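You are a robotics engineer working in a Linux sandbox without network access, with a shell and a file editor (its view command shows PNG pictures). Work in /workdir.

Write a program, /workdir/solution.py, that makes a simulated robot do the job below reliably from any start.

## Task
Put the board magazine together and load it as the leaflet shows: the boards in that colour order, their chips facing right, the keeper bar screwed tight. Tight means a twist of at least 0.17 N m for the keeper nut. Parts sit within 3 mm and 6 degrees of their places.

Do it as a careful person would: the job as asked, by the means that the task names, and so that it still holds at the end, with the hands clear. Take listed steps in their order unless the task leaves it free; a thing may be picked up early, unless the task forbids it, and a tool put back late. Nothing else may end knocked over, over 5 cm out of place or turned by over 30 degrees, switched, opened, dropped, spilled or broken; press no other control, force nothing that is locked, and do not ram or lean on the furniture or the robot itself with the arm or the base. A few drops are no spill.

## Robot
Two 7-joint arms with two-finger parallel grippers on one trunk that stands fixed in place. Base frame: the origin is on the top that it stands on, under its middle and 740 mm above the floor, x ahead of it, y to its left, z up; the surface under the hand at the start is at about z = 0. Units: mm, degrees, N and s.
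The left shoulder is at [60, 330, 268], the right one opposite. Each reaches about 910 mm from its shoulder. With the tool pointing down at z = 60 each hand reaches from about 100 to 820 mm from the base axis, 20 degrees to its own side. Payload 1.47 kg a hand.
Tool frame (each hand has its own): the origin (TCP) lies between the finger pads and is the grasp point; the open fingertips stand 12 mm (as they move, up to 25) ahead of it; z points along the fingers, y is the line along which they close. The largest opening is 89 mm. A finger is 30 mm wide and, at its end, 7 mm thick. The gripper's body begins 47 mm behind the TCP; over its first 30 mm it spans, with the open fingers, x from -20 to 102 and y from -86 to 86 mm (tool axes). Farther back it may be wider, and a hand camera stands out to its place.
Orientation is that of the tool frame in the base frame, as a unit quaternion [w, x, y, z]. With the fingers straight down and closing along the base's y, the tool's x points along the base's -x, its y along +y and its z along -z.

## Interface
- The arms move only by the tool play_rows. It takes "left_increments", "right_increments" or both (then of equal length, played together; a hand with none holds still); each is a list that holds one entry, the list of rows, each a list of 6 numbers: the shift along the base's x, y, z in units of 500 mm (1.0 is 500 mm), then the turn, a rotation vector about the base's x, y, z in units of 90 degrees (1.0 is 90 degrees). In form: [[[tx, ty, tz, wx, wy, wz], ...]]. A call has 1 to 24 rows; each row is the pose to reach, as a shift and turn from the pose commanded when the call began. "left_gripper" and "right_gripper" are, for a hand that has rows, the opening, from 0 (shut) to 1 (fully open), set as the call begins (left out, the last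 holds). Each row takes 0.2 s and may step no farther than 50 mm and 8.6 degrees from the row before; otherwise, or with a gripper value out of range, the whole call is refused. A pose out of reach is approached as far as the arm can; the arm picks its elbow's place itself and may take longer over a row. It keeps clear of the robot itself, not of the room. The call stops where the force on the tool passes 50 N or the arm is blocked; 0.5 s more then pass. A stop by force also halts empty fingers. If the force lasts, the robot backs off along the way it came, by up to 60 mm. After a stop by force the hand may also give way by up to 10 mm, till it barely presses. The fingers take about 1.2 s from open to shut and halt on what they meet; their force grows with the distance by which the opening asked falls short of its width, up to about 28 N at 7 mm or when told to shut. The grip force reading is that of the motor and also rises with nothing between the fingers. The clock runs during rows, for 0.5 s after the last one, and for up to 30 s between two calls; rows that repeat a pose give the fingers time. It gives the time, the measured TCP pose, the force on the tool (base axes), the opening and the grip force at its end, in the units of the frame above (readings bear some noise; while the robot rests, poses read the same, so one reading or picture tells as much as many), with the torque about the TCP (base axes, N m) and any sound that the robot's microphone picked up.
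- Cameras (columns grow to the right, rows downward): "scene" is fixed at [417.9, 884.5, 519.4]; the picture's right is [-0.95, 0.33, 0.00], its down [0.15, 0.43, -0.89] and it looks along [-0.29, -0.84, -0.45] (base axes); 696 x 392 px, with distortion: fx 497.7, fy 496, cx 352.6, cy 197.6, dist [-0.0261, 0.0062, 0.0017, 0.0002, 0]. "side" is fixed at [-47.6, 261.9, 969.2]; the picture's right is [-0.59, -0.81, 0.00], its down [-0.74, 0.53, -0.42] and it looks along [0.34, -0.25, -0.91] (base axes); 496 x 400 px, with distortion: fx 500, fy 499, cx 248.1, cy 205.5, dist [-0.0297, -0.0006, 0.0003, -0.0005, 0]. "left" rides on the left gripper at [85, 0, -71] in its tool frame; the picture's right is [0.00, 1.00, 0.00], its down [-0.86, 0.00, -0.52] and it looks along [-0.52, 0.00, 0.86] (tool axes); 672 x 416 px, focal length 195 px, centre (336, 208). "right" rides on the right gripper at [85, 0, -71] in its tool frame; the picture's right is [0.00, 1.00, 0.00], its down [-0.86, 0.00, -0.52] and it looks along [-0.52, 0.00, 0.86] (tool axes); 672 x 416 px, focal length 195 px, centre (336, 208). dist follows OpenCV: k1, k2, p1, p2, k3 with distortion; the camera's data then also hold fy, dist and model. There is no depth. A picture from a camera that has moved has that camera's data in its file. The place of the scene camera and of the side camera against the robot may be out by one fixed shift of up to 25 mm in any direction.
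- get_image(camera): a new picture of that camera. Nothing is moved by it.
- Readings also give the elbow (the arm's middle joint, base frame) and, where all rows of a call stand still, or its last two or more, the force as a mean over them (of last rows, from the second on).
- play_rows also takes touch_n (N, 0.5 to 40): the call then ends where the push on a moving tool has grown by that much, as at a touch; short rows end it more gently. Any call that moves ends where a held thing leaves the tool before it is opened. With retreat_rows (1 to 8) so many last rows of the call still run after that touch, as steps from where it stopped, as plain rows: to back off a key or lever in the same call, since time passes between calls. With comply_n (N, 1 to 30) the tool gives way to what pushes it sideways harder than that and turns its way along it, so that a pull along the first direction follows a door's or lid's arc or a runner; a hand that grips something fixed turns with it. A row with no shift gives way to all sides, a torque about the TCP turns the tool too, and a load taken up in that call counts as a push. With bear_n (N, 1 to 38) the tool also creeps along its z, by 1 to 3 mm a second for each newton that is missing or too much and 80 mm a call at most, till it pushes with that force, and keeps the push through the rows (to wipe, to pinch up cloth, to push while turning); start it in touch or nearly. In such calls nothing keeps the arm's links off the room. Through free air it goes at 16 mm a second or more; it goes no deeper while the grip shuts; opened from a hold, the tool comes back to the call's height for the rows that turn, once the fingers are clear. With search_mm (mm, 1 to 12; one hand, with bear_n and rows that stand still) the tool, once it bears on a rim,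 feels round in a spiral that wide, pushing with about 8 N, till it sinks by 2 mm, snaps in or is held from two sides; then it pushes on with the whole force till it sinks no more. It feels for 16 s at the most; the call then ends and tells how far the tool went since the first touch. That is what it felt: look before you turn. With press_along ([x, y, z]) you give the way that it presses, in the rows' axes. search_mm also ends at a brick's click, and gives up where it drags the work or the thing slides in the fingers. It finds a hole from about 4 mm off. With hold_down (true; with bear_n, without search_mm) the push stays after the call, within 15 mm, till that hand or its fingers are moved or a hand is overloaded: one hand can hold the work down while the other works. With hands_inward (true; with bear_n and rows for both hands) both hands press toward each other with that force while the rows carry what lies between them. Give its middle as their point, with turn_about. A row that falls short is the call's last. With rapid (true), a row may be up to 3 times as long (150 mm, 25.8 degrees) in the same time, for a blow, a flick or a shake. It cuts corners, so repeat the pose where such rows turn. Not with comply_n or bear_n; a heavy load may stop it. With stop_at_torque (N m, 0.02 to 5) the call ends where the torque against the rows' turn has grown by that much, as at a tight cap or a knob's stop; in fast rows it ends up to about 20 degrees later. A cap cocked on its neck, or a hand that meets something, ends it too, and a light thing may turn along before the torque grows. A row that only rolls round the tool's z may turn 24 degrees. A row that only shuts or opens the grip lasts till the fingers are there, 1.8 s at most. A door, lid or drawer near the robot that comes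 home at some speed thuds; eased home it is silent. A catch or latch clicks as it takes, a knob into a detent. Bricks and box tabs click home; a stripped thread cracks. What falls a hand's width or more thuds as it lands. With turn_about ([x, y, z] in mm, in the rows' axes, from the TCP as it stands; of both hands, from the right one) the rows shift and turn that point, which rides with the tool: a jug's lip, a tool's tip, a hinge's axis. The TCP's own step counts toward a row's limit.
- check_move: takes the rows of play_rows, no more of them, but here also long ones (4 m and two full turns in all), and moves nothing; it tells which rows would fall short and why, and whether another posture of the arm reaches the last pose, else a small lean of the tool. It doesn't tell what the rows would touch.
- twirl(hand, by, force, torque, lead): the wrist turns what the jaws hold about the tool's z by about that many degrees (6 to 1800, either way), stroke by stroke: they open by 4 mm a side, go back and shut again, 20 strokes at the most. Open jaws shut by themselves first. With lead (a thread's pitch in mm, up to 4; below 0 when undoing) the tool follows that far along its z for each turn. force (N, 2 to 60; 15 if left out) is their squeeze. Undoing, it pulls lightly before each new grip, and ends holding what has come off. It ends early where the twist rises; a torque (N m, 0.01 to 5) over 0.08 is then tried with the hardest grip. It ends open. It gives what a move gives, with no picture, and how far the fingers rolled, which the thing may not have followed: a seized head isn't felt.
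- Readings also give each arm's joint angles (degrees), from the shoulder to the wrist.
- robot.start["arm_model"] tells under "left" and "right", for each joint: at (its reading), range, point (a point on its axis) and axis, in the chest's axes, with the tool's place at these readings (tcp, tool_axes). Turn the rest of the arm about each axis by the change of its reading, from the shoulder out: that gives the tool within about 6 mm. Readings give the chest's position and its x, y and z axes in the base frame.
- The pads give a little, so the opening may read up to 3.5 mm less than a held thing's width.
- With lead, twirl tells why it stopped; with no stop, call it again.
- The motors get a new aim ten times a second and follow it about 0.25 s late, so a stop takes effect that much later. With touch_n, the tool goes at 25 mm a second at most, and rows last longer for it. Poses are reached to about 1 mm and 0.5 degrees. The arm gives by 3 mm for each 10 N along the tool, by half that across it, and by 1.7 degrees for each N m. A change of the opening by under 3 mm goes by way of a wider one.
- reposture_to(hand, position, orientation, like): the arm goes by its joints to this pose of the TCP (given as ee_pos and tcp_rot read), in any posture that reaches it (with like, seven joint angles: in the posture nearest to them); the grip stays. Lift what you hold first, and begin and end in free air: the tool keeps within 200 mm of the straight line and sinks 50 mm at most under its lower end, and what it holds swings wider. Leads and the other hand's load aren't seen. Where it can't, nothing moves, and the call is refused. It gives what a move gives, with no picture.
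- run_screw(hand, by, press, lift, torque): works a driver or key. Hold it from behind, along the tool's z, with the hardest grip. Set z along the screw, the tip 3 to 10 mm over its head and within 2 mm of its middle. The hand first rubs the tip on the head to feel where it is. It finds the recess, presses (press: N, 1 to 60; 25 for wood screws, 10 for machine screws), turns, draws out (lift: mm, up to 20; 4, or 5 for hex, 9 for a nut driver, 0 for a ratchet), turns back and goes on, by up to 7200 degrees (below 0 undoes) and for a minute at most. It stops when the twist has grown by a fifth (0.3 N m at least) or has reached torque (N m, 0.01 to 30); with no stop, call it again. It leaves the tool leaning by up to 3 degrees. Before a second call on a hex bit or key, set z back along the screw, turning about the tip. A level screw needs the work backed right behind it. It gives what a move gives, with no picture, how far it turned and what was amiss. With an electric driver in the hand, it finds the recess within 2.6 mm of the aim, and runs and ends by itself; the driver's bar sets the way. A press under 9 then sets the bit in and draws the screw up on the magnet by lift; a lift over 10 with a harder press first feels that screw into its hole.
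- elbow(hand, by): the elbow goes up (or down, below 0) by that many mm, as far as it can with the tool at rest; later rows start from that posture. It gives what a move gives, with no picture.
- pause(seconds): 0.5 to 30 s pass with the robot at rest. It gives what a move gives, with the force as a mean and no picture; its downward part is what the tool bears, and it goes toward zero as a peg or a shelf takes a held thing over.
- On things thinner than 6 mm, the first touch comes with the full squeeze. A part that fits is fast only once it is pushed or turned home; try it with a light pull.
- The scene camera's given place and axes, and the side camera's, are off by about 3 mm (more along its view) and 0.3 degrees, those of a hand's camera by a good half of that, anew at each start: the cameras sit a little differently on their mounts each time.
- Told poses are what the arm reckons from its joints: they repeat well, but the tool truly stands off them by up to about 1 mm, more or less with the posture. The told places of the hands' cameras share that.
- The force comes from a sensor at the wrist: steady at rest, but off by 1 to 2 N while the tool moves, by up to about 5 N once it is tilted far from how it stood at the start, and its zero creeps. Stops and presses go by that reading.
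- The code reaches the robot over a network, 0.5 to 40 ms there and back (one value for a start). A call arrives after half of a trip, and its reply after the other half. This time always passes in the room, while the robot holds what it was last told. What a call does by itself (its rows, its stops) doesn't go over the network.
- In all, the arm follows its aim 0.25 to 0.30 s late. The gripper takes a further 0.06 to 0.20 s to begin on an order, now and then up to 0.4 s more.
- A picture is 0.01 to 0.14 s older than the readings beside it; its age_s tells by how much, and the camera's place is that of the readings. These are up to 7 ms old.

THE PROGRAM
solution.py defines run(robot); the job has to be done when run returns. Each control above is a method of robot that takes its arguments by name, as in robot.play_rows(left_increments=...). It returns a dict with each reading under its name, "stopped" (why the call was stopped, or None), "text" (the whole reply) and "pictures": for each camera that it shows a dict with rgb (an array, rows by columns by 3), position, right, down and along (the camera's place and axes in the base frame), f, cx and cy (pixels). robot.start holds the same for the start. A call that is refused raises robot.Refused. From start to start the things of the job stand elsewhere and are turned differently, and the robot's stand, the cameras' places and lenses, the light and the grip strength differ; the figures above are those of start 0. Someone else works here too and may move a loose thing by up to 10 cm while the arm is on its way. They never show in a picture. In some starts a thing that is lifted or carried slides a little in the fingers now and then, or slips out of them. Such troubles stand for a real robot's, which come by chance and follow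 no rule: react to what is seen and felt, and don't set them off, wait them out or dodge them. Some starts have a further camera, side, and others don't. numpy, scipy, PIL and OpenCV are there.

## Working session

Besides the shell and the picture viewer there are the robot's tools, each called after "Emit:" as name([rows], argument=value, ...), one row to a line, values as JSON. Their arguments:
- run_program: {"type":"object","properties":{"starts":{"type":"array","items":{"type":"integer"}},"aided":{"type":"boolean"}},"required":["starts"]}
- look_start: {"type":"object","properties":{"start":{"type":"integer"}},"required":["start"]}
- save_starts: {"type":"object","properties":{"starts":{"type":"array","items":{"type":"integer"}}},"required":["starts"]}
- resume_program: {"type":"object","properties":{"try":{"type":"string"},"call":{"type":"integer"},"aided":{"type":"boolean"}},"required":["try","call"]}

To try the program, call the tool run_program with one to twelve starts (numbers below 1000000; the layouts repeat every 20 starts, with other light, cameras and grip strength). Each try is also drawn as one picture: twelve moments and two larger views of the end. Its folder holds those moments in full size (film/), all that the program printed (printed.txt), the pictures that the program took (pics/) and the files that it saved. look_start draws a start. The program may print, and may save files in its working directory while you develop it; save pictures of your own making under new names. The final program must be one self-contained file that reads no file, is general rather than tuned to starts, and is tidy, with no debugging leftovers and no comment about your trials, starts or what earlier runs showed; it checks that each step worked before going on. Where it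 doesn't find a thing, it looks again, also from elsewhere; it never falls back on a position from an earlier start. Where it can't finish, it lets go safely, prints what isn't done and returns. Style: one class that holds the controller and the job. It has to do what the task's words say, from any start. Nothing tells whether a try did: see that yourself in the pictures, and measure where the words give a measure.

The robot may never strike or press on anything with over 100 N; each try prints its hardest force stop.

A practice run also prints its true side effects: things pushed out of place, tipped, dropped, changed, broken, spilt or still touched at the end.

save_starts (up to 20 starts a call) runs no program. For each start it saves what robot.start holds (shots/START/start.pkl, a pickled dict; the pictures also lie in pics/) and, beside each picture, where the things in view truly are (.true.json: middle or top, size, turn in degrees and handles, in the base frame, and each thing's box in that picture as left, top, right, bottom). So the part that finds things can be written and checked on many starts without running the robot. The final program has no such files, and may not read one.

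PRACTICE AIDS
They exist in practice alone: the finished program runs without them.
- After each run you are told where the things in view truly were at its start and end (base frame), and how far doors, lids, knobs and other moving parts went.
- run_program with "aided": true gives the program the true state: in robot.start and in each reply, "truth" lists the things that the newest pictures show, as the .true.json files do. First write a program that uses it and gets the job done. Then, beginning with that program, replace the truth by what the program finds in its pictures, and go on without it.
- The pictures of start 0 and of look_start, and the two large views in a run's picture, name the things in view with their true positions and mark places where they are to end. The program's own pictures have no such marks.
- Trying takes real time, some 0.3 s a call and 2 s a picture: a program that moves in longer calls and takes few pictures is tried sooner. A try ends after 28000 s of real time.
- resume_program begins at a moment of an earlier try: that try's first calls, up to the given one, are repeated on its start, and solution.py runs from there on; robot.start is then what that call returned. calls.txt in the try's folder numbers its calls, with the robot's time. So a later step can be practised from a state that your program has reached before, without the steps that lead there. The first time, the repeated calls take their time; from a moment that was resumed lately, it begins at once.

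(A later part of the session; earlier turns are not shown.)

```bash
cd /workdir && sed -n 1,400p src/d_job.py
```

```text
# ---------------------------------------------------------------- the controller and the job

class MagazineBuilder:
    """An InterruptedError means that a step went amiss and is to be tried afresh; a RuntimeError ends the job."""

    def __init__(self, robot):
        self.robot, self.reading = robot, robot.start
        self.arms = {hand: arm_model(robot.start, hand) for hand in HANDS}
        self.aim = {hand: self.told(hand) for hand in HANDS}
        self.kit = {hand: np.eye(4) for hand in HANDS}
        self.mount = {hand: np.eye(4) for hand in HANDS}
        self.leaflet = joined()
        self.parts, self.order = [], []
        self.setbacks, self.caution, self.random = 0, 0.0, np.random.default_rng(0)

    # ------------------------------------------------------------ readings and plain moves

    def told(self, hand):
        """The tool's pose in the base frame."""
        w, x, y, z = self.reading[hand + '_tcp_rot']
        return frame(self.reading[hand + '_ee_pos'], *Rotation.from_quat([x, y, z, w]).as_matrix().T)

    def tool(self, hand):
        """The tool's pose in the kit's frame."""
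        return inverse(self.kit[hand]) @ self.told(hand)

    def joints(self, hand):
        return np.array(self.reading[hand + '_joint angles'], float)

    def opening(self, hand):
        return min(max(self.reading[hand + '_opening'], 0), FULL_OPENING)

    def load(self, hand):
        """The part that the hand holds, or None."""
        return next((item for item in self.parts if item.hand == hand), None)

    def setback(self, what):
        """The error for a plan that did not work. After each one, plans are chosen with more variety."""
        self.setbacks += 1
        return InterruptedError(what)

    def variety(self):
        """A cost that is added by chance, so that a plan that failed is not simply repeated."""
        return self.random.uniform(0, 3 * self.setbacks)

    def call(self, control, **arguments):
        """Runs a control and takes in its readings. Gives why it stopped, if it did."""
        try:
            self.reading = getattr(self.robot, control)(**arguments)
        except self.robot.Refused as refusal:
            self.aim = {hand: self.told(hand) for hand in HANDS}
            raise self.setback(f'a move was refused: {refusal}') from refusal
        stop = self.reading['stopped'] or ''
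        for hand in HANDS:
            lag = step_between(self.aim[hand], self.told(hand))
            self.aim[hand] = stepped(self.aim[hand], lag * (1 if stop or length(lag) > 1.5 else 0.3))
        for item in filter(None, map(self.load, HANDS)):
            item.pose = self.tool(item.hand) @ item.hold
            if self.opening(item.hand) < 0.4 * item.grasp.width:
                item.hand, item.sure = None, False
                raise InterruptedError(f'the {item.kind.name} slipped out')
        return stop

    def move(self, hand, *poses, opening=None, pace=45.0, **options):
        """Leads the tool straight through the poses, at most pace mm a row. Gives why it stopped, if it did."""
        path = path_through([self.aim[hand], *(self.kit[hand] @ pose for pose in poses)], pace)
        path = path[1:] + path[-1:]
        if opening is not None:
            options[hand + '_gripper'] = min(opening / FULL_OPENING, 1.0)
        for first in range(0, len(path), 22):
            some = path[first:first + 22]
            rows = [(step_between(self.aim[hand], pose) / (500, 500, 500, 90, 90, 90)).tolist() for pose in some]
            options[hand + '_increments'], self.aim[hand] = [rows], some[-1]
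            stop = self.call('play_rows', **options)
            if stop and 'touch_n' in options:
                return stop
            if length(step_between(some[-1], self.told(hand))) > 5:
                self.caution += 4
                raise self.setback(f'the {hand} arm did not get there: {stop or "it fell short"}')
        return ''

    def grip(self, hand, opening):
        self.call('play_rows', **{hand + '_increments': [[[0.0] * 6]],
                                  hand + '_gripper': min(opening / FULL_OPENING, 1.0)})

    def bear(self, hand, force, rows, **options):
        """Presses straight down with a steady force."""
        self.call('play_rows', **{hand + '_increments': [[[0.0] * 6] * rows]}, bear_n=force, press_along=[0, 0, -1],
                  **options)
        self.aim[hand] = shift(z=-0.3 * max(self.reading[hand + '_contact_force'][2], 0)) @ self.told(hand)

    # ------------------------------------------------------------ what is in the way

    def things(self, *without):
        """All that is known to stand on the table."""
        items = [item for item in self.parts if item.pose is not None and not any(item is other for other in without)]
        return joined(KIT, KIT_FITTINGS, self.leaflet, *(placed(item.pose, item.solids) for item in items))

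    def body(self, hand, joints=None):
        """One arm from its foot to the fingers, as it stands now or at some joint angles."""
        arm = self.arms[hand]
        tool = self.told(hand) if joints is None else forward(arm, joints)[0]
        links = arm_solids(arm, self.joints(hand) if joints is None else joints)
        return placed(inverse(self.kit[hand]), joined(links, placed(tool, hand_solids(self.opening(hand)))))

    def surroundings(self, hand, *without, other=None):
        """What a hand has to keep off: the things, and the rest of the robot, with the other arm as it stands now
        or at some joint angles."""
        return SimpleNamespace(things=self.things(self.load(hand), *without),
                               robot=joined(placed(inverse(self.kit[hand]), STAND), self.body(OTHER[hand], other)))

    def room(self, hand, joints, around, most, opening=0):
        """The gap that the arm keeps at some joint angles, up to the most that matters. The gap of what it carries
        counts by half; that to the robot threefold, as the robot keeps clear of itself anyway."""
        arm, item, kit = self.arms[hand], self.load(hand), inverse(self.kit[hand])
        links, tool = placed(kit, arm_solids(arm, joints)), kit @ forward(arm, joints)[0]
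        gripper = placed(tool, hand_solids(max(opening, self.opening(hand))))
        moving, far = joined(links[2:], gripper), most / 3 + self.caution
        own = min(clearance(moving, around.robot, far), clearance(gripper, links[:3], far))
        gap = min(clearance(moving, around.things, most), 3 * (own - self.caution))
        if item:
            others = joined(around.things, around.robot, links[:3])
            gap = min(gap, clearance(placed(tool @ item.hold, item.solids), others, 2 * most) / 2)
        return gap

    def reach(self, hand, *poses):
        """The joint angles at the last of the poses, if the arm can go through them with its elbow up."""
        arm = self.arms[hand]
        joints = posture(arm, self.kit[hand] @ poses[0])
        if joints is None or abs(joints[6]) > 163:
            return None
        for pose in poses[1:]:
            joints = None if joints is None else follow(arm, self.kit[hand] @ pose, joints, 12)
        return joints

    def free_at(self, hand, pose, around, margin):
        joints = self.reach(hand, pose)
        return joints is not None and self.room(hand, joints, around, margin + 1) >= margin

    # ------------------------------------------------------------ longer ways

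    def route(self, hand, goal, opening):
        """The poses of a way to the goal: up, across with evenly turning joints, and down, as low as can be. Where
        no height will do, ways that first back off along the tool or bend are tried. None if there is no way."""
        arm, kit, start, around = self.arms[hand], self.kit[hand], self.tool(hand), self.surroundings(hand)

        def passes(poses, joints, margin):
            """The joint angles at the end of the poses, if the arm keeps the margin all along."""
            for pose in poses if joints is not None else ():
                joints = follow(arm, kit @ pose, joints, 12)
                if joints is None or self.room(hand, joints, around, 13, opening) < margin:
                    return None
            return joints

        def leg(pose, back, height):
            corner = pose @ shift(z=-back)
            return [pose, corner, shift(z=max(height - corner[2, 3], 0)) @ corner]

        now, final = follow(arm, kit @ start, self.joints(hand), limit=0), self.reach(hand, goal)
        if now is None or final is None:
            return None
        leaving, random = min(1, self.room(hand, now, around, 4, opening) - 3), self.random
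        for boldness, rise in product(range(10), range(0, 400, 25)):
            height, bow = min(start[2, 3], goal[2, 3]) + rise, random.normal(size=7) * 2.5 * boldness
            up, down = (leg(pose, random.choice((0, 60, 130)) if boldness else 0, height) for pose in (start, goal))
            end = passes(down[-1:], final, 12)
            begin = None if end is None else passes(path_through(up, 20), now, leaving)
            if begin is None:
                continue
            turning, distance = np.abs(end - begin) + 3 * np.abs(bow), length((up[-1] - down[-1])[:3, 3])
            across = [inverse(kit) @ forward(arm, begin + share * (end - begin) + np.sin(np.pi * share) * bow)[0]
                      for share in np.linspace(0, 1, 2 * int(max(turning.max() / 6.5, distance / 36)) + 3)]
            if passes(path_through(down[::-1], 20), passes(across, begin, 12), 0) is not None:
                return [up[1], *across[::2], down[1]]
        return None

    def raise_elbow(self, hand):
        """Undoes the sideways drift that long ways give the elbow, if there is room for that."""
        now, best = self.joints(hand), posture(self.arms[hand], self.told(hand))
        if best is None or not 18 < np.abs(best - now).max() < 120:
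            return
        around = self.surroundings(hand)
        if all(self.room(hand, joints, around, 21) > 20 for joints in np.linspace(now, best, 7)):
            self.call('reposture_to', hand=hand, position=list(self.reading[hand + '_ee_pos']),
                      orientation=list(self.reading[hand + '_tcp_rot']), like=best.tolist())

    def travel(self, hand, goal, opening=None, make_room=True):
        """Goes to a pose round all that is in the way. The other hand makes room if it is idle and
        stands in the way there or a little lower."""
        other, joints = OTHER[hand], self.reach(hand, goal)
        make_room = make_room and not self.load(other)
        if make_room and joints is not None and (
                self.caution or clearance(swept(self.body(hand, joints)[3:]), self.body(other), 15) < 15):
            self.park(other)
        self.raise_elbow(hand)
        way = self.route(hand, goal, opening or 0)
        if way:
            self.move(hand, *way, goal, opening=opening)
            self.raise_elbow(hand)
        elif make_room:
            self.park(other)
            self.travel(hand, goal, opening, False)
        else:
            raise self.setback(f'the {hand} hand has no free way')

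    def park(self, hand):
        """High up, where the other arm can pass below, and with the shoulder turned out of its way."""
        pose = inverse(self.kit[hand]) @ forward(self.arms[hand], PARKED)[0]
        if length(step_between(self.tool(hand), pose)) > 10:
            self.travel(hand, pose, make_room=False)

    # ------------------------------------------------------------ looking

    def register(self, hand, view, kit, spread, least=0.55):
        """Matches a picture to the kit, starting from a guess at the kit's place. Tells whether that worked."""
        def assume(pose):
            self.kit[hand], view.pose = pose, inverse(pose) @ view.told @ self.mount[hand]
            view.robot = joined(placed(inverse(pose), STAND), *map(self.body, HANDS))

        before = self.kit[hand]
        assume(shift(*kit[:2, 3]) @ turn(z=heading(kit)))
        correction, seen = fit_pose([view], KIT, self.things()[len(KIT):], np.eye(4), spread, spacing=4.0)
        assume(self.kit[hand] @ correction if seen > least else before)
        return seen > least

    def look(self, hand):
        """A picture from the hand's camera. It also tells that arm anew where the kit is."""
        view = make_view(self.robot.get_image(camera=hand)['pictures'][hand])
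        view.matched = any(self.register(hand, view, self.kit[hand], spread) for spread in (
            (2, 2, 1.2, 0.15, 0.15, 0.3), (6, 6, 2, 0.25, 0.25, 1.2)))
        if not view.matched and view.pose[2, 3] > 150:
            self.seek_kit(hand, view)
        for item in filter(None, map(self.load, HANDS)):
            item.pose = self.tool(item.hand) @ item.hold
        return view

    def seek_kit(self, hand, view):
        """Seeks the kit all over the picture. What does not stand on it stays where it is."""
        before = self.kit[hand]
        view.pose = view.told @ self.mount[hand]
        view.matched = self.register(hand, view, find_kit(view), (5, 5, 2, 0.25, 0.25, 1.2), 0.65)
        change = inverse(self.kit[hand]) @ before
        self.kit[OTHER[hand]] = self.kit[OTHER[hand]] @ inverse(change)
        self.leaflet = placed(change, self.leaflet)
        for item in self.parts:
            if item.pose is not None and item.pose[2, 3] < 14:
                item.pose = change @ item.pose

    def overview(self, hand):
        """Three pictures of the table from high up, with the camera turned a different way in each."""
        views, side = [], SIDE[hand]
        for x, y, yaw in ((300, 150, 0), (330, 330, -90), (300, 270, -180)):
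            pose = shift(x, side * y, 390) @ turn(z=side * yaw) @ DOWN
            self.travel(hand, inverse(self.kit[hand]) @ pose, FULL_OPENING)
            views.append(self.look(hand))
        self.park(hand)
        return [view for view in views if view.matched]

    def look_around(self, target):
        """Up to three close pictures of a spot, with the camera on another side in each."""
        views, around = [], {hand: self.surroundings(hand, other=PARKED) for hand in HANDS}
        last = None
        for yaw in (180, 60, -60):
            choices = []
            for hand, (x, y), spin, back in product(HANDS, ((0, 0), (25, 0), (-25, 0), (0, 25), (0, -25)), (0, 30), (0, 90)):
                distance = max(130, 190 - target[2]) + back
                pose = shift(*target) @ turn(x=x, y=y) @ turn(z=yaw + spin) @ DOWN @ shift(z=-distance)
                joints = self.reach(hand, pose)
                if joints is not None and self.room(hand, joints, around[hand], 31) > 30:
                    cost = 2 * strain(joints) + abs(x + y) / 25 + back / 40 + (hand != last) + self.variety()
                    choices.append((cost, hand, pose))
            if choices:
                _, last, pose = min(choices, key=lambda choice: choice[0])
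                self.travel(last, pose, FULL_OPENING)
                views.append(self.look(last))
        return views

    def station(self, hand, target):
        """Puts the idle hand where its camera sees a pose from the side, as nearly face on as it can,
        with the hand clear above its own camera and out of the working hand's way."""
        around = self.surroundings(hand)
        around.robot = joined(around.robot, swept(self.body(OTHER[hand])[4:]))
        bearings = sorted((turn(z=SIDE[hand] * angle)[:3, 0] for angle in (80, 65, 50, 35, 100, 115, 130, 145)),
                          key=lambda bearing: -abs(bearing @ target[:3, 1]) - 0.3 * bearing[0])
        for bearing, distance, rise in product(bearings, (240, 290), (50, 100)):
            eye = target[:3, 3] + distance * bearing
            eye[2] = max(eye[2], 125) + rise
            along = unit(target[:3, 3] - eye)
            right = unit(np.cross(Z, along))
            pose = frame(eye, right, np.cross(along, right), along) @ inverse(CAMERA)
            if self.free_at(hand, pose, around, 22):
                near = length(step_between(self.tool(hand), pose)) < 50
                if not near or self.room(hand, self.joints(hand), around, 16) < 15:
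                    self.travel(hand, pose, 70, False)
                return
        self.park(hand)

    def look_with_both(self):
        return [self.look(hand) for hand in HANDS]

    def identify(self, item, views):
        """Seeks the part all over the pictures, and in its places; tells whether it was found."""
        known, kind = self.things(item), item.kind
        for view in views:
            compare(view, known)
        bulk = solid(*kind.half, item.solids['paint'][0], kind is NUT)[0]
        guesses = [pose @ flip for pose in search_poses(views, bulk) for flip in (np.eye(4), *kind.flips)]
        guesses += [pose for pose in (item.store, item.goal) if pose is not None]
        pose, seen, support = likeliest(views, item.solids, known, guesses, (2.5, 2.5, 2.5, 4, 4, 4))
        if seen < 0.4 or support < 60:
            return False
        item.pose = pose @ turn(x=180) if not kind.flips and pose[2, 2] < 0 else pose
        return True

    def locate(self, item):
        """Looks closely where the part was last seen; where it is not there, over the whole table."""
        wide_looks = 0
        for _ in range(6):
            if item.pose is None:
                wide_looks += 1
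                if wide_looks > 2:
                    break
                self.identify(item, [view for hand in HANDS for view in self.overview(hand)])
                continue
            spot = np.minimum(item.pose[:3, 3], (np.inf, np.inf, 60))
            views, item.pose = self.look_around(spot), None
            if self.identify(item, views) and length(item.pose[:2, 3] - spot[:2]) < 70:
                item.sure = True
                return
        raise RuntimeError(f'the {item.kind.name} is nowhere to be seen')

    # ------------------------------------------------------------ choosing a grasp

    def tightness(self, hand, joints, around):
        """A cost for a posture: how near the arm comes to the robot and, but for its fingers, to the things."""
        if joints is None:
            return np.inf
        body = self.body(hand, joints)
        robot = self.room(hand, joints, SimpleNamespace(things=joined(), robot=around.robot), 90) / 3
        things = clearance(joined(body[3:6], body[-6:]), around.things, 30)
        return np.inf if robot < 4 or things < 1 else (30 - robot) ** 2 / 100 + (30 - things) ** 2 / 200

    def choose_seat(self, item, hand, grasp, hold, wrist, goals=None, fit=None):
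        """Which way round to put the part in, and how far above its seat the fingers must stop; or None.
        Other goals than its place in the magazine come with their own stroke, needed depth and drop."""
        around, gripper, seats = self.surroundings(hand, item, other=PARKED), hand_solids(grasp.width + 6), []
        fit = fit or item.kind
        for goal in goals or [item.goal @ turn(z=yaw) for yaw in item.kind.turns]:
            tool = goal @ inverse(hold)
            if lean_of(tool @ DOWN) > 55:
                continue
            gaps = [clearance(placed(shift(z=z) @ tool, gripper), around.things, 2) for z in range(fit.drop + 25)]
            drop = max((z + 1 for z, gap in enumerate(gaps) if gap < 0.7), default=0)
            joints = self.reach(hand, shift(z=fit.stroke + 25) @ tool, shift(z=drop) @ tool)
            tight = self.tightness(hand, joints, around)
            if drop <= fit.drop and tight < np.inf:
                cost = (drop / 6 + abs(joints[6] - wrist) / 150 + strain(joints) + tight + lean_of(goal) / 5
                        + self.variety())
                seats.append(SimpleNamespace(goal=goal, drop=drop, cost=cost, stroke=fit.stroke, needed=fit.needed))
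        return min(seats, key=lambda seat: seat.cost, default=None)

    def choose_opening(self, grasp, tool, obstacles):
        """How wide the fingers should be on their way to a grasp, with a cost for how tight that is; or None."""
        if clearance(placed(tool, hand_solids(grasp.width)), obstacles, 1) < -0.6:
            return None
        openings = []
        for slack in (18, 10, 4.5):
            opening = min(grasp.width + slack, FULL_OPENING)
            gap = min(clearance(placed(tool @ shift(z=-back), hand_solids(opening)), obstacles, 4)
                      for back in (2.5, 15, 35, 60))
            if gap > -1.5:
                openings.append((8 / slack + (4 - gap) ** 2 / 2.5, opening))
        return min(openings, default=None)

    def choose_grasp(self, item, pose, hands, other=PARKED):
        """The best hand, grasp and opening for the part at a pose, or None. The other arm's joint angles are given.
        A grasp with which the part cannot be put in comes last, and never where the other hand holds the part."""
        around = {hand: self.surroundings(hand, item, other=other) for hand in hands}
        best = SimpleNamespace(cost=np.inf)
        ways = [(grasp.cost + lean_of(pose @ grasp.pose @ DOWN) / 20 + 40 * (not grasp.placing) + self.variety(), grasp)
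                for grasp in item.kind.grasps if lean_of(pose @ grasp.pose @ DOWN) < 62]
        for cost, grasp in sorted(ways, key=lambda way: way[0]):
            tool = pose @ grasp.pose
            choice = self.choose_opening(grasp, tool, self.things(item)) if cost < best.cost else None
            for hand in hands if choice and cost + choice[0] < best.cost else ():
                stops = [tool @ shift(z=-HOVER), tool] + [shift(z=50) @ tool] * (not item.hand)
                postures = [self.reach(hand, *stops[:count + 1]) for count in range(len(stops))]
                tight, joints = max(self.tightness(hand, joints, around[hand]) for joints in postures), postures[1]
                if tight == np.inf:
                    continue
                total = (cost + choice[0] + tight + strain(joints) + abs(joints[6] - self.joints(hand)[6]) / 400
                         + 2 * (SIDE[hand] * pose[1, 3] < -100))
                if total < best.cost and grasp.placing:
                    seat = self.choose_seat(item, hand, grasp, inverse(grasp.pose), joints[6])
                    total += seat.cost if seat else np.inf if item.hand else 40
                elif total < best.cost:
                    total += np.inf if item.hand else crowding(item.kind, grasp)
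                if total < best.cost:
```

```bash
cd /workdir && sed -n 400,780p src/d_job.py
```

```text
                if total < best.cost:
                    best = SimpleNamespace(cost=total, hand=hand, grasp=grasp, opening=choice[1])
        return best if best.cost < np.inf else None

    # ------------------------------------------------------------ picking up

    def confirm(self, item, view):
        """Refines the part's pose by a picture from just above it, and which way a board faces."""
        known, guesses, pivot = self.things(item), [item.pose], foot_of(item)
        if pivot is None:
            pivot, spread = shift(*item.pose[:3, 3]), (2, 2, 0.6, 0.4, 0.4, 1.5)
        else:
            spread = (1, 0.5, 0.5, 4, 0.3, 0.4)
            if item.kind is BOARD:
                guesses.append(item.pose @ turn(z=180))
        compare(view, known)
        pose, seen, support = likeliest([view], item.solids, known, guesses, spread, pivot)
        if seen < 0.35 or support <= 0:
            item.sure = False
            raise InterruptedError(f'the {item.kind.name} is not where it was')
        turned = length(step_between(item.pose, pose)[3:]) > 90
        item.pose = pose
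        if item.hand:
            item.hold = inverse(self.tool(item.hand)) @ pose
        if turned:
            raise InterruptedError(f'the {item.kind.name} faces the other way')

    def take(self, item, plan):
        """Closes a hand on the part, be it on the table or in the other hand."""
        hand, grasp, giver = plan.hand, plan.grasp, item.hand
        self.travel(hand, steadied(item) @ grasp.pose @ shift(z=-HOVER), max(plan.opening, grasp.width + 14))
        self.confirm(item, self.look(hand))
        pose = steadied(item)
        tool, top = pose @ grasp.pose, (0, 0, item.kind.half[2])
        if foot_of(item) is not None and grasp.placing:
            astride = tool @ shift(z=moved(inverse(grasp.pose), top)[2] + 7 - fingertip(plan.opening))
            askew = shift(*(moved(item.pose, top) - moved(pose, top)))
            self.move(hand, askew @ astride @ shift(z=-15))
            self.move(hand, askew @ astride, pace=4, touch_n=6)
            self.move(hand, astride, astride, astride, opening=plan.opening)
        else:
            self.move(hand, tool @ shift(z=-35), tool @ shift(z=-18), opening=plan.opening, pace=10)
        self.move(hand, tool, pace=3, touch_n=6)
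        short = moved(inverse(self.tool(hand)), tool[:3, 3])[2]
        if short < 5:
            self.grip(hand, 0)
        if short >= 5 or not -4 < self.opening(hand) - grasp.width < 3:
            self.let_go(hand, plan.opening)
            item.sure = giver is not None
            raise self.setback(f'the fingers did not get hold of the {item.kind.name}')
        off = untwist(inverse(self.tool(hand)) @ tool) * (1, 0, 1, 0, 1, 0)
        item.hand, item.grasp, item.hold = hand, grasp, twist(off) @ inverse(grasp.pose)
        if giver:
            self.let_go(giver, self.opening(giver) + 16, 90)
        else:
            item.source = pose
            self.move(hand, shift(z=25) @ self.tool(hand), pace=10)

    def let_go(self, hand, opening, back=HOVER):
        item = self.load(hand)
        if item:
            item.hand = None
        self.grip(hand, opening)
        self.move(hand, self.tool(hand) @ shift(z=-back), pace=15)

    def choose_meeting(self, item):
        """A pose in which the hand holds the part upright between the arms, such that the other can take it."""
        giver, taker = item.hand, OTHER[item.hand]
        around, spots = self.surroundings(giver, other=PARKED), []
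        for x, y, z, yaw in product((300, 380), (60, -20, 140), (260, 330), range(0, 360, 30)):
            pose = inverse(self.kit[giver]) @ shift(x, -SIDE[giver] * y, z) @ turn(z=yaw)
            tool = pose @ inverse(item.hold)
            joints = self.reach(giver, tool, tool @ shift(z=-90)) if SIDE[giver] * tool[1, 2] < 0.1 else None
            if joints is not None and self.room(giver, joints, around, 31) > 30:
                cost = strain(joints) + abs(joints[4]) / 60 + 2 * SIDE[giver] * tool[1, 2] + self.variety()
                spots.append((cost, pose, tool))
        for _, pose, tool in sorted(spots, key=lambda spot: spot[0])[:25]:
            if self.free_at(giver, tool, around, 30) and self.choose_grasp(item, pose, [taker], self.reach(giver, tool)):
                return tool
        return None

    def hand_over(self, item):
        """Holds the part upright between the arms, looks which way round it is, and takes it with the other hand."""
        giver, taker = item.hand, OTHER[item.hand]
        meeting = self.choose_meeting(item)
        if meeting is None:
            self.setbacks += 1
            return self.set_down(item)
        self.travel(giver, meeting)
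        self.station(taker, item.pose)
        views, known = self.look_with_both(), self.things(item)
        for view in views:
            compare(view, known)
        guesses = [item.pose @ flip for flip in (np.eye(4), *item.kind.flips)]
        item.pose = likeliest(views, item.solids, known, guesses, (3, 1, 3, 2, 4, 2), self.tool(giver))[0]
        item.hold = inverse(self.tool(giver)) @ item.pose
        plan = self.choose_grasp(item, item.pose, [taker], self.joints(giver))
        if plan is None:
            raise self.setback(f'the {item.kind.name} has to be held another way')
        self.take(item, plan)

    # ------------------------------------------------------------ putting in

    def line_up(self, item, seat):
        """Sees with both cameras how the part sits in the fingers, and brings it just above its seat.
        The pads leave it free only to slide and turn between them."""
        hand, kind = item.hand, item.kind
        for gap in (10, 6, 6):
            views, pads = self.look_with_both(), self.tool(hand) @ shift(z=15)
            near, far = (fit_pose(views, item.solids, self.things(item), item.pose,
                                  (free, 0.7, free, 0.12 if kind.thin else 1, free, 0.12), pads) for free in (1.5, 6))
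            pose, seen = far if far[1] > near[1] + 0.08 else near
            if seen < 0.35:
                raise self.setback(f'the {kind.name} cannot be made out in the fingers')
            item.pose, item.hold = pose, inverse(self.tool(hand)) @ pose
            self.move(hand, shift(z=seat.stroke + gap) @ seat.goal @ inverse(item.hold), pace=12)
            error = step_between(seat.goal, pose)
            if gap < 10 and length(error[:2]) < 1.2 and length(error[3:]) < (4 if kind is NUT else 1):
                return

    def lower(self, item, seat):
        """Lets the part down into its seat, and tells whether it went in. A thin part that catches is first
        shifted the way the rim pushes it; after that the hand feels for the seat in a spiral."""
        hand, kind = item.hand, item.kind
        remedies = ['shift'] * 2 * kind.thin + ['feel'] * 2 * kind.search
        bottom, over = seat.drop or -3, seat.goal @ inverse(item.hold)

        def height():
            return item.pose[2, 3] - seat.goal[2, 3]

        for _ in range(8):
            if not self.move(hand, shift(z=bottom) @ over, pace=2, touch_n=5):
                return True
            caught = height()
            if caught > seat.drop + 1.5:
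                self.bear(hand, 8, 4)
            if height() < seat.drop + 1.5:
                return True
            if caught - height() > 1.5:
                continue
            if height() < seat.stroke - seat.needed or not remedies:
                break
            if remedies.pop(0) == 'shift':
                across = (self.kit[hand] @ seat.goal)[:3, 1] @ self.reading[hand + '_contact_force']
                over = shift(*np.sign(across) * 0.8 * seat.goal[:3, 1]) @ over
                self.move(hand, shift(z=height() + 4) @ over)
            else:
                self.bear(hand, 10, 2, search_mm=3)
                over = shift(z=-height()) @ self.tool(hand)
        return height() < seat.stroke - seat.needed

    def deliver(self, item, goals=None, fit=None):
        """Carries the part to a seat, lowers it and lets go. Gives the tool's pose then, or None if, the way
        the part is held, it cannot be brought to any seat."""
        hand, kind = item.hand, item.kind
        seat = self.choose_seat(item, hand, item.grasp, item.hold, self.joints(hand)[6], goals, fit)
        if seat:
            self.travel(hand, shift(z=seat.stroke + 25) @ seat.goal @ inverse(item.hold))
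            face = heading(self.tool(hand)) + 90 * (kind is NUT)
            self.station(OTHER[hand], shift(*seat.goal[:3, 3] + seat.stroke * Z) @ turn(z=face))
            self.line_up(item, seat)
            seat = self.choose_seat(item, hand, item.grasp, item.hold, 0, [seat.goal], fit)
        if seat is None:
            return None
        if not self.lower(item, seat):
            self.move(hand, shift(z=seat.stroke + 15) @ self.tool(hand), pace=10)
            raise self.setback(f'the {kind.name} did not go in')
        release = self.tool(hand)
        self.let_go(hand, item.grasp.width + 6)
        item.pose = shift(z=0.3 * (item.pose - seat.goal)[2, 3]) @ seat.goal
        self.inspect(item)
        return release

    def inspect(self, item):
        """Measures how the part stands after it was let go."""
        views = self.look_with_both()
        item.pose, seen = fit_pose(views, item.solids, self.things(item), item.pose, (1, 0.7, 5, 1.2, 2, 0.5))
        item.sure = seen > 0.35

    def set_down(self, item):
        """Puts a part back in its place in the kit; a nut on an empty rack, as nearly upright as can be."""
        if item.kind is NUT:
            turns = [turn(z=yaw) @ turn(y=lean) @ DOWN @ item.hold
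                     for yaw in range(0, 360, 45) for lean in (-54, -30, 0, 30, 54)]
            goals = [frame((86, 240 * side, 30), *pose[:3, :3].T) for side in SIDES for pose in turns]
        else:
            goals = [item.store, item.store @ turn(z=180), item.source]
        if self.deliver(item, goals, HOLDER) is None:
            raise RuntimeError(f'the {item.kind.name} cannot be set down')
        item.sure = False

    def put_in(self, item):
        """Puts the held part in, and presses it home if it stays high. If it is held badly, gets a new hold."""
        hand = item.hand
        if not item.grasp.placing:
            return self.hand_over(item)
        release = self.deliver(item)
        if release is None:
            return self.set_down(item)
        offset, angle = error_of(item)
        if item.sure and item.kind is not NUT and offset[2] > 1.5 and length(offset[:2]) < 4 and angle < 10:
            self.move(hand, shift(z=45) @ release, opening=0)
            self.bear(hand, 10, 20)
            self.move(hand, release @ shift(z=-HOVER), pace=15)
            self.inspect(item)

    def install(self, item):
        """Brings a part from wherever it is to its place, starting afresh after each mishap."""
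        self.setbacks, self.caution = 0, 0.0
        for _ in range(16):
            try:
                if item.hand:
                    self.put_in(item)
                elif not item.sure:
                    self.locate(item)
                elif not is_home(item):
                    plan = self.choose_grasp(item, steadied(item), HANDS)
                    if plan is None:
                        raise RuntimeError(f'the {item.kind.name} lies where no hand can take it')
                    self.take(item, plan)
            except InterruptedError as mishap:
                print(f'{mishap}; trying again')
            if is_home(item):
                return
        raise RuntimeError(f'the {item.kind.name} could not be put in')

    def tighten(self, nut):
        """Runs a nut that stands on its stud down to the bar and twists it tight."""
        on_stud = shift(*nut.goal[:2, 3], nut.pose[2, 3]) @ turn(z=180) @ DOWN @ shift(z=4.5 - fingertip(24))
        options = [(strain(joints), hand) for hand in HANDS
                   for joints in [self.reach(hand, on_stud @ shift(z=-HOVER), on_stud)] if joints is not None]
        if not options:
            raise RuntimeError('a stud is out of reach')
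        hand = min(options)[1]
        self.park(OTHER[hand])
        self.travel(hand, on_stud @ shift(z=-HOVER), 38)
        self.look(hand)
        self.move(hand, on_stud @ shift(z=-18))
        self.move(hand, on_stud, pace=4, touch_n=6)
        tight = any('rose to the torque' in self.call('twirl', hand=hand, by=1800, force=15, torque=NUT_TWIST, lead=1)
                    for _ in range(3))
        self.let_go(hand, 38)
        nut.pose = shift(*nut.goal[:2, 3], NUT_HOME)
        self.station(OTHER[hand], nut.pose)
        self.inspect(nut)
        return tight and nut.sure and nut.pose[2, 3] < NUT_HOME + 2

    # ------------------------------------------------------------ the job

    def take_stock(self):
        """Finds the kit, the leaflet and the parts, and learns how the cameras sit on the hands."""
        self.walls = [part(WALL, wall_solids(), shift(146 + 16.5 * s, 0, 44) @ turn(z=-90 * s),
                           shift(WALL_X * s, 0, 50) @ turn(z=-90 * s)) for s in (-1, 1)]
        self.plates = [part(PLATE, plate_solids(), shift(-36, 225 * s, 30) @ turn(z=90)) for s in SIDES]
        self.boards = [part(BOARD, board_solids('robot'), shift(x, y * s, 8) @ turn(x=4) @ shift(z=44))
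                       for s in SIDES for y in (200, 280) for x in (46, 126)]
        self.bar = part(BAR, bar_solids(), shift(88, 0, 20) @ turn(z=90), shift(z=121) @ turn(z=90))
        self.nuts = [part(NUT, nut_solids(), None) for _ in SIDES]
        self.parts = [*self.walls, *self.plates, *self.boards, self.bar, *self.nuts]
        views = []
        for hand in HANDS:
            own = self.overview(hand)
            if len(own) < 2:
                own += self.overview(hand)
            if len(own) < 2:
                raise RuntimeError('the kit is nowhere to be seen')
            self.mount[hand] = calibrate(own)
            self.kit[hand] = own[-1].told @ self.mount[hand] @ inverse(own[-1].pose)
            views += own
        self.read_order(views)
        self.read_racks(views)
        for nut in self.nuts:
            self.identify(nut, views)

    def read_order(self, views):
        """Reads the leaflet in all pictures, and from closer by till two readings agree."""
        readings = list(filter(None, map(read_leaflet, views)))
        for x, y in ((100, -100), (130, -30), (130, -170), (70, 40), (130, 110), (70, -240)):
            hand = 'right' if moved(self.kit['right'], (x, y, 0))[1] < 60 else 'left'
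            pose = shift(x, y, 300) @ turn(y=-12) @ DOWN
            if self.reach(hand, pose) is None:
                continue
            self.travel(hand, pose, FULL_OPENING)
            reading = read_leaflet(self.look(hand))
            if reading:
                self.leaflet = placed(reading[0], LEAFLET)
                if any(reading[1] == other[1] for other in readings):
                    self.order = reading[1]
                    return print('the leaflet shows', ', '.join(self.order))
                readings.append(reading)
        raise RuntimeError('the leaflet could not be read')

    def read_racks(self, views):
        """The colour of each board, by the vote of the pictures in which nothing hides it."""
        for board in self.boards:
            points = moved(board.pose, [(x, 0, z) for x in (-14, -7, 0, 7, 14) for z in (20, 27, 34, 40)])
            known = self.things(board)
            votes = [colour_at(view, points) for view in views if
                     (cast(view.pose[:3, 3], points - view.pose[:3, 3], joined(known, view.robot))[0] > 1).all()]
            if not set(votes) & set(COLOURS):
                votes = [colour_at(view, points) for view in self.look_around(board.pose[:3, 3])]
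            board.colour = max(COLOURS, key=votes.count)
            board.solids = board_solids(board.colour)
        if sorted(board.colour for board in self.boards) != sorted(self.order):
            raise RuntimeError('the boards in the racks do not match the leaflet')

    def across_walls(self, y, z):
        """The place of a plate or a board that spans the walls as they truly stand."""
        near, far = (wall.pose[1, 3] for wall in self.walls)
        return shift(0, y + (near + far) / 2, z) @ turn(z=np.degrees((far - near) / (2 * WALL_X)))

    def build_walls(self):
        for wall in self.walls:
            self.install(wall)

    def fit_plates(self):
        for plate, side in zip(self.plates, SIDES):
            plate.goal = self.across_walls(side * PLATE_Y, 64)
            self.install(plate)

    def load_boards(self):
        """The left four and then the right four, each from the middle outward. A board comes from the far
        rack if it can, which leaves the near hand free to watch it."""
        for groove in (3, 2, 1, 0, 4, 5, 6, 7):
            board = min((board for board in self.boards if board.goal is None and board.colour == self.order[groove]),
                        key=lambda board: (board.pose[1, 3] * GROOVES[groove] > 0, -abs(board.pose[1, 3])))
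            board.goal = self.across_walls(GROOVES[groove], 72)
            self.install(board)

    def lay_bar(self):
        self.install(self.bar)

    def screw_nuts(self):
        self.nuts.sort(key=lambda nut: np.inf if nut.pose is None else -nut.pose[1, 3])
        for nut, side in zip(self.nuts, SIDES):
            nut.goal = shift(0, side * STUD_Y, NUT_STARTED)
            for _ in range(3):
                self.install(nut)
                try:
                    if self.tighten(nut):
                        break
                except InterruptedError as mishap:
                    print(f'{mishap}; trying again')
            else:
                raise RuntimeError('a keeper nut could not be tightened')

    def clear_hands(self):
        """Sets down what a hand still holds, and parks both hands."""
        for hand in sorted(HANDS, key=lambda hand: self.load(hand) is None):
            for _ in range(3):
                try:
                    if self.load(hand):
                        self.set_down(self.load(hand))
                    self.park(hand)
                    break
                except (RuntimeError, InterruptedError) as trouble:
                    print(trouble)

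    def do_job(self):
        steps = [('taking stock', self.take_stock), ('the walls', self.build_walls),
                 ('the end plates', self.fit_plates), ('the boards', self.load_boards),
                 ('the keeper bar', self.lay_bar), ('the keeper nuts', self.screw_nuts)]
        try:
            while steps:
                steps[0][1]()
                steps.pop(0)
            print('the magazine is built, loaded and screwed tight')
        except (RuntimeError, InterruptedError) as trouble:
            print(f'stopped, as {trouble}. Not done:', ', '.join(name for name, _ in steps))
        self.clear_hands()


def run(robot):
    MagazineBuilder(robot).do_job()
```

```bash
cd /workdir && cat debug_tail.py dev.py v1.py plan.py lg.sh mockall.sh; wc -l mock.py
```

```text
# ---- development only: logging
import pickle, time, traceback
np.set_printoptions(precision=1, suppress=True, linewidth=200)
_LOG = open(globals().get('LOGNAME', 'log.txt'), 'w')
_VIEWS = []
_B = [None]
def _log(*a): print(f"{_B[0].reading['t']:7.1f} {time.process_time():5.0f}", *a, file=_LOG, flush=True)
def _name(it): return it.kind.name.split()[-1] + str([i for i, p in enumerate(_B[0].parts) if p is it][0])
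def _p(T): return None if T is None else untwist(T)
def _wrap(name, before=None, after=None):
    inner = getattr(MagazineBuilder, name)
    def outer(self, *a, **k):
        _B[0] = self
        if before: before(self, *a, **k)
        try: r = inner(self, *a, **k)
        except (InterruptedError, RuntimeError) as e:
            if not getattr(e, 'logged', 0): _log('!!', name, e); e.logged = 1
            raise
        if after: after(self, r, *a, **k)
        return r
    setattr(MagazineBuilder, name, outer)
def _after_call(self, r, control, **k):
    h = k.get('hand') or ('left' if 'left_increments' in k else 'right'); R = self.reading
    o = {x: v for x, v in k.items() if 'increments' not in x and x not in ('hand', 'press_along', 'position', 'orientation', 'like') and 'gripper' not in x}
    if r or o or control[0] == 'r' or length(R[h + '_contact_force']) > 3 or h + '_gripper' in k:
        _log('   ', h[0], control[:5], o or '', self.tool(h)[:3, 3], 'F', R[h + '_contact_force'], 'op', R[h + '_opening'], [round(j) for j in R[h + '_joint angles']], r[:110], R.get('fingers rolled', ''))
_wrap('call', after=_after_call)
def _after_look(self, v, hand):
    _VIEWS.append(dict(t=self.reading['t'], hand=hand, rgb=v.raw, told=v.told, pose=v.pose, robot=v.robot, focal=v.focal, centre=v.centre, leaflet=self.leaflet,
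                       parts=[(p.kind.name, getattr(p, 'colour', None), p.pose, p.hand) for p in self.parts], truth=v.truth, kit=self.kit[hand]))
    _log('  look', len(_VIEWS) - 1, hand[0], v.matched, v.pose[:3, 3], 'kit', np.array2string(_p(self.kit[hand]), precision=2))
_wrap('look', after=_after_look)
_mv = make_view
def make_view(picture):
    v = _mv(picture); v.raw = picture['rgb']; v.truth = None; return v
_fp = fit_pose
def fit_pose(views, solids, others, guess, spread, pivot=None, spacing=2.0):
    pose, seen = _fp(views, solids, others, guess, spread, pivot, spacing)
    caller = traceback.extract_stack(limit=2)[0].name
    if caller in ('<genexpr>', 'line_up', 'inspect') or (caller == 'register' and seen < 0.7):
        _log('  fit', caller, len(views), round(seen, 2), 'moved', _p(inverse(guess) @ pose), 'at', _p(pose))
    return pose, seen
_lk = likeliest
def likeliest(views, solids, known, guesses, spread, pivot=None):
    r = _lk(views, solids, known, guesses, spread, pivot)
    _log('  likeliest', len(views), len(guesses), _p(r[0]), 'lean', None if r[0] is None else round(lean_of(r[0])), round(r[1], 2), round(r[2])); return r
_cal = calibrate
def calibrate(views):
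    m = _cal(views); _log('mount', np.array2string(_p(m), precision=2), [np.array2string(_p(v.told @ m @ inverse(v.pose)), precision=2) for v in views]); return m
_wrap('install', before=lambda s, it: _log('INSTALL', _name(it), getattr(it, 'colour', ''), 'goal', _p(it.goal)), after=lambda s, r, it: _log('HOME', _name(it), error_of(it)[0], round(error_of(it)[1], 1)))
_wrap('take', before=lambda s, it, p: _log('take', _name(it), p.hand, 'cost', round(p.cost, 1), 'op', p.opening, 'w', p.grasp.width, 'tip', moved(p.grasp.pose, (0, 0, fingertip(p.grasp.width))), 'z', (it.pose @ p.grasp.pose)[:3, 2] * 10, 'x', (it.pose @ p.grasp.pose)[:3, 0] * 10))
_wrap('lower', before=lambda s, it, seat: _log('lower drop', seat.drop, 'hold change', _p(it.grasp.pose @ it.hold)), after=lambda s, r, it, seat: _log('lowered', r, step_between(seat.goal, it.pose)))
for _n in ('locate', 'hand_over', 'tighten', 'set_down'): _wrap(_n, before=lambda s, it, n=_n: _log(n.upper(), _name(it)), after=lambda s, r, it, n=_n: _log(n, 'gave', r, _p(it.pose)))
_wrap('park', before=lambda s, h: _log('park', h))
_wrap('read_racks', after=lambda s, r, v: _log('racks', [b.colour for b in s.boards], s.order))
def run(robot):
    b = _B[0] = MagazineBuilder(robot)
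    try: b.do_job()
    finally:
        for v in _VIEWS: v['rgb'] = cv2.imencode('.jpg', v['rgb'], [cv2.IMWRITE_JPEG_QUALITY, 97, cv2.IMWRITE_JPEG_SAMPLING_FACTOR, 0x111111])[1]
        pickle.dump(_VIEWS, open(globals().get('VIEWNAME', 'views.pkl'), 'wb'))
def _why(self, r, hand, goal, opening):
    if r is not None: return
    final = self.reach(hand, goal)
    if final is None: return _log('  noroute: goal out of reach', hand, _p(goal))
    A = self.surroundings(hand); O = joined(A.things, A.robot); out = []
    for J in (self.joints(hand), final):
        B = self.body(hand, J)[2:]; gaps = np.array([[clearance(B[i:i+1], O[j:j+1], 20) for j in range(len(O))] for i in range(len(B))])
        i, j = np.unravel_index(gaps.argmin(), gaps.shape)
        out += [J.round(), 'room', round(self.room(hand, J, A, 30, opening), 1), 'piece', i, 'vs', O['paint'][j], O['box'][j, :3, 3], gaps.min().round(1), '|']
    _log('  noroute', hand, 'from', self.tool(hand)[:3, 3], 'to', goal[:3, 3], *out)
_wrap('route', after=_why)
import pickle,sys,time,importlib.util,glob
open('/workdir/_core.py','w').write(''.join(open(f).read() for f in sorted(glob.glob('/workdir/src/[a-z]_*.py'))))
from _core import *
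np.set_printoptions(precision=2,suppress=True,linewidth=200)
from truth import truth
def start(s): return pickle.load(open(f'/workdir/shots/{s}/start.pkl','rb'))
def origin(s):
    b=[t for t in truth(s) if t['name']=='keeper bar'][0]['centre']; return np.array([b[0]-88,b[1],0.])
def tpose(p,R): return frame(p,*np.array(R).T)
def qpose(p,q): return tpose(p,Rotation.from_quat([*q[1:],q[0]]).as_matrix())
def initial():
    P=[]
    for x,y,c in [(46,-200,'green'),(46,-280,'green'),(126,-280,'blue'),(126,-200,'red'),(126,280,'green'),(46,280,'blue'),(126,200,'blue'),(46,200,'red')]:
        P.append((shift(x,y,8)@turn(x=4)@shift(z=44),board_solids(c)))
    for s in (1,-1): P.append((shift(-36,s*225,30)@turn(z=90),plate_solids()))
    P.append((shift(129.5,0,44)@turn(z=90),wall_solids())); P.append((shift(162.5,0,44)@turn(z=-90),wall_solids()))
    P.append((shift(88,0,20)@turn(z=90),bar_solids()))
    return P
def draw(view,solids,others,sc=2,sp=3,im=None,col=(0,255,255)):
    if im is None: im=cv2.resize(np.clip(255*(view.rgb[:,:,::-1]/255)**.8,0,255).astype(np.uint8),None,fx=sc,fy=sc,interpolation=cv2.INTER_CUBIC)
    for p in outline(view,solids,others,sp)[1]:
        q=np.round((p+.5)*sc-.5).astype(int); im[max(q[1],0):q[1]+1+(sc>1),max(q[0],0):q[0]+1+(sc>1)]=col
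    return im
def from_truth(t,O):
    n=t['name']; c=np.array(t['centre'])-O
    if 'wall' in n:
        T=shift(*c)@turn(z=t['yaw'])@shift(y=1.5); return T,wall_solids()
    if 'plate' in n: return shift(*c)@turn(z=t['yaw']),plate_solids()
    if 'finished board' in n:
        T=shift(*c)@turn(z=t['yaw'])@turn(x=4 if t['tilt']>=4 else 0)@shift(y=1.65); return T,board_solids(n.split()[0])
    if n=='keeper bar': return shift(*c)@turn(z=90),bar_solids()
    if n=='keeper nut': return shift(*c),nut_solids()
def crop_montage(ims,cols):
    while len(ims)%cols: ims.append(ims[0]*0)
    return np.vstack([np.hstack(ims[i:i+cols]) for i in range(0,len(ims),cols)])
KINDS={k.name:k for k in (WALL,PLATE,BOARD,BAR,NUT)}
def solids_of(name,col): return {'wall':wall_solids,'end plate':plate_solids,'keeper bar':bar_solids,'keeper nut':nut_solids}[name]() if name!='board' else board_solids(col or 'robot')
_RUNS={}
def load(run,k):
    if run not in _RUNS: _RUNS[run]=pickle.load(open(f'/workdir/runs/{run}/views.pkl' if '_' in run else f'/workdir/m/views{run}.pkl','rb'))
    d=_RUNS[run][k]; T=d['told']
    v=make_view(dict(rgb=cv2.imdecode(d['rgb'],1),position=T[:3,3],right=T[:3,0],down=T[:3,1],along=T[:3,2],f=d['focal'],cx=d['centre'][0]+.5,cy=d['centre'][1]+.5))
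    v.pose,v.robot,v.leaflet,v.kit,v.hand,v.t=d['pose'],d['robot'],d['leaflet'],d['kit'],d['hand'],d['t']
    v.parts=[SimpleNamespace(kind=KINDS[n],solids=solids_of(n,c),pose=p,hand=h,colour=c) for n,c,p,h in d['parts']]
    return v
def things(v,*wo): return joined(KIT,KIT_FITTINGS,v.leaflet,*(placed(p.pose,p.solids) for i,p in enumerate(v.parts) if p.pose is not None and i not in wo))
def crop(v,im,at,sc,w,h):
    c=((project(v,np.array(at,float))[0]+.5)*sc).astype(int); c=np.clip(c,0,im.shape[1::-1])+800; im=cv2.copyMakeBorder(im,800,800,800,800,0)
    return im[c[1]-h//2:c[1]+h//2,c[0]-w//2:c[0]+w//2]
def label(im,t): return cv2.putText(im.copy(),str(t),(4,14),0,.5,(255,255,255),1)
from dev import *
run=sys.argv[1]; sc=int(sys.argv[2]); w,h=map(int,sys.argv[3].split('x')); cols=int(sys.argv[4]); ims=[]
for a in sys.argv[5:]:
    k,i=map(int,a.split(':')); v=load(run,k); p=v.parts[i]
    im=draw(v,placed(p.pose,p.solids),things(v,i),sc,4); im=draw(v,KIT,things(v)[len(KIT):],sc,6,im,(0,255,0))
    ims.append(label(crop(v,im,p.pose[:3,3],sc,w,h),a))
cv2.imwrite('v/a.png',crop_montage(ims,cols))
from dev import *
class R:
    class Refused(Exception): pass
def builder(S):
    r=R(); r.start=dict(start(S)); b=MagazineBuilder(r)
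    for h in HANDS: b.kit[h]=shift(*origin(S))
    try: b.overview=lambda h: (_ for _ in ()).throw(StopIteration); b.take_stock()
    except (StopIteration,RuntimeError): pass
    for bd in b.boards: bd.solids=board_solids('red')
    lf=[t for t in truth(S) if 'leaf' in t['name']]
    L=shift(*(lf[0]['centre'][:2]-origin(S)[:2]),4)@turn(z=lf[0]['yaw']+90)@shift(x=-96.5) if lf else shift(215,20,4)
    b.leaflet=placed(L,LEAFLET)
    return b
def show(b,it,hands=HANDS):
    out=''
    for h in hands:
        p=b.choose_grasp(it,steadied(it),[h])
        if p is None: out+=f' {h[0]}: none'.ljust(44); continue
        T=steadied(it)@p.grasp.pose; j=b.reach(h,T); s=b.choose_seat(it,h,p.grasp,inverse(p.grasp.pose),0)
        out+=f" {h[0]}: {p.cost:4.1f} op{p.opening:.0f} lean{lean_of(T@DOWN):.0f} J4 {j[3] if j is not None else 0:.0f} drop {s.drop if s else '-'} sc {s.cost if s else 0:.1f}".ljust(44)
    return out
if __name__=='__main__':
    seen=set()
    for S in range(20):
        o=tuple(origin(S).round()[:2])
        if o in seen: continue
        seen.add(o); b=builder(S); print('layout',S,o)
        for w in b.walls: print('  wall ',show(b,w)); w.pose=w.goal
        for p,s in zip(b.plates,SIDES): p.goal=b.across_walls(s*PLATE_Y,64); print('  plate',show(b,p)); p.pose=p.goal
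        for i,g in zip((6,2,7,3,4,0,5,1),(3,2,1,0,4,5,6,7)): p=b.boards[i]; p.goal=b.across_walls(GROOVES[g],72); (g in(0,)) and print('  board',show(b,p)); p.pose=p.goal
        print('  bar  ',show(b,b.bar))
#!/bin/bash
# lg.sh file from to [regex-exclude]
awk -v a=${2:-0} -v b=${3:-1e9} '$1>=a && $1<=b' $1 | grep -Ev "${4:-elbow|  look|park}" | sed -E 's/F \[0, 0, 0\] //; s/ +/ /g; s/\[ /[/g; s/ \]/]/g' | cut -c1-${W:-190}
#!/bin/bash
# mockall.sh "args1" "args2" ...
cd /workdir; export OMP_NUM_THREADS=1 OPENBLAS_NUM_THREADS=1
printf '%s\n' "$@" | xargs -P2 -I{} sh -c 'python3 mock.py {} 2>&1 | grep -v -E "leaflet shows|hand (left|right) wall1[01] -[123]" | grep -v -E "hand (left|right) fixed -1" | uniq -c | sed -E "s/ +/ /g" | cut -c1-200 > "m/out_$(echo {} | tr " :" "__").txt"'
140 mock.py
```

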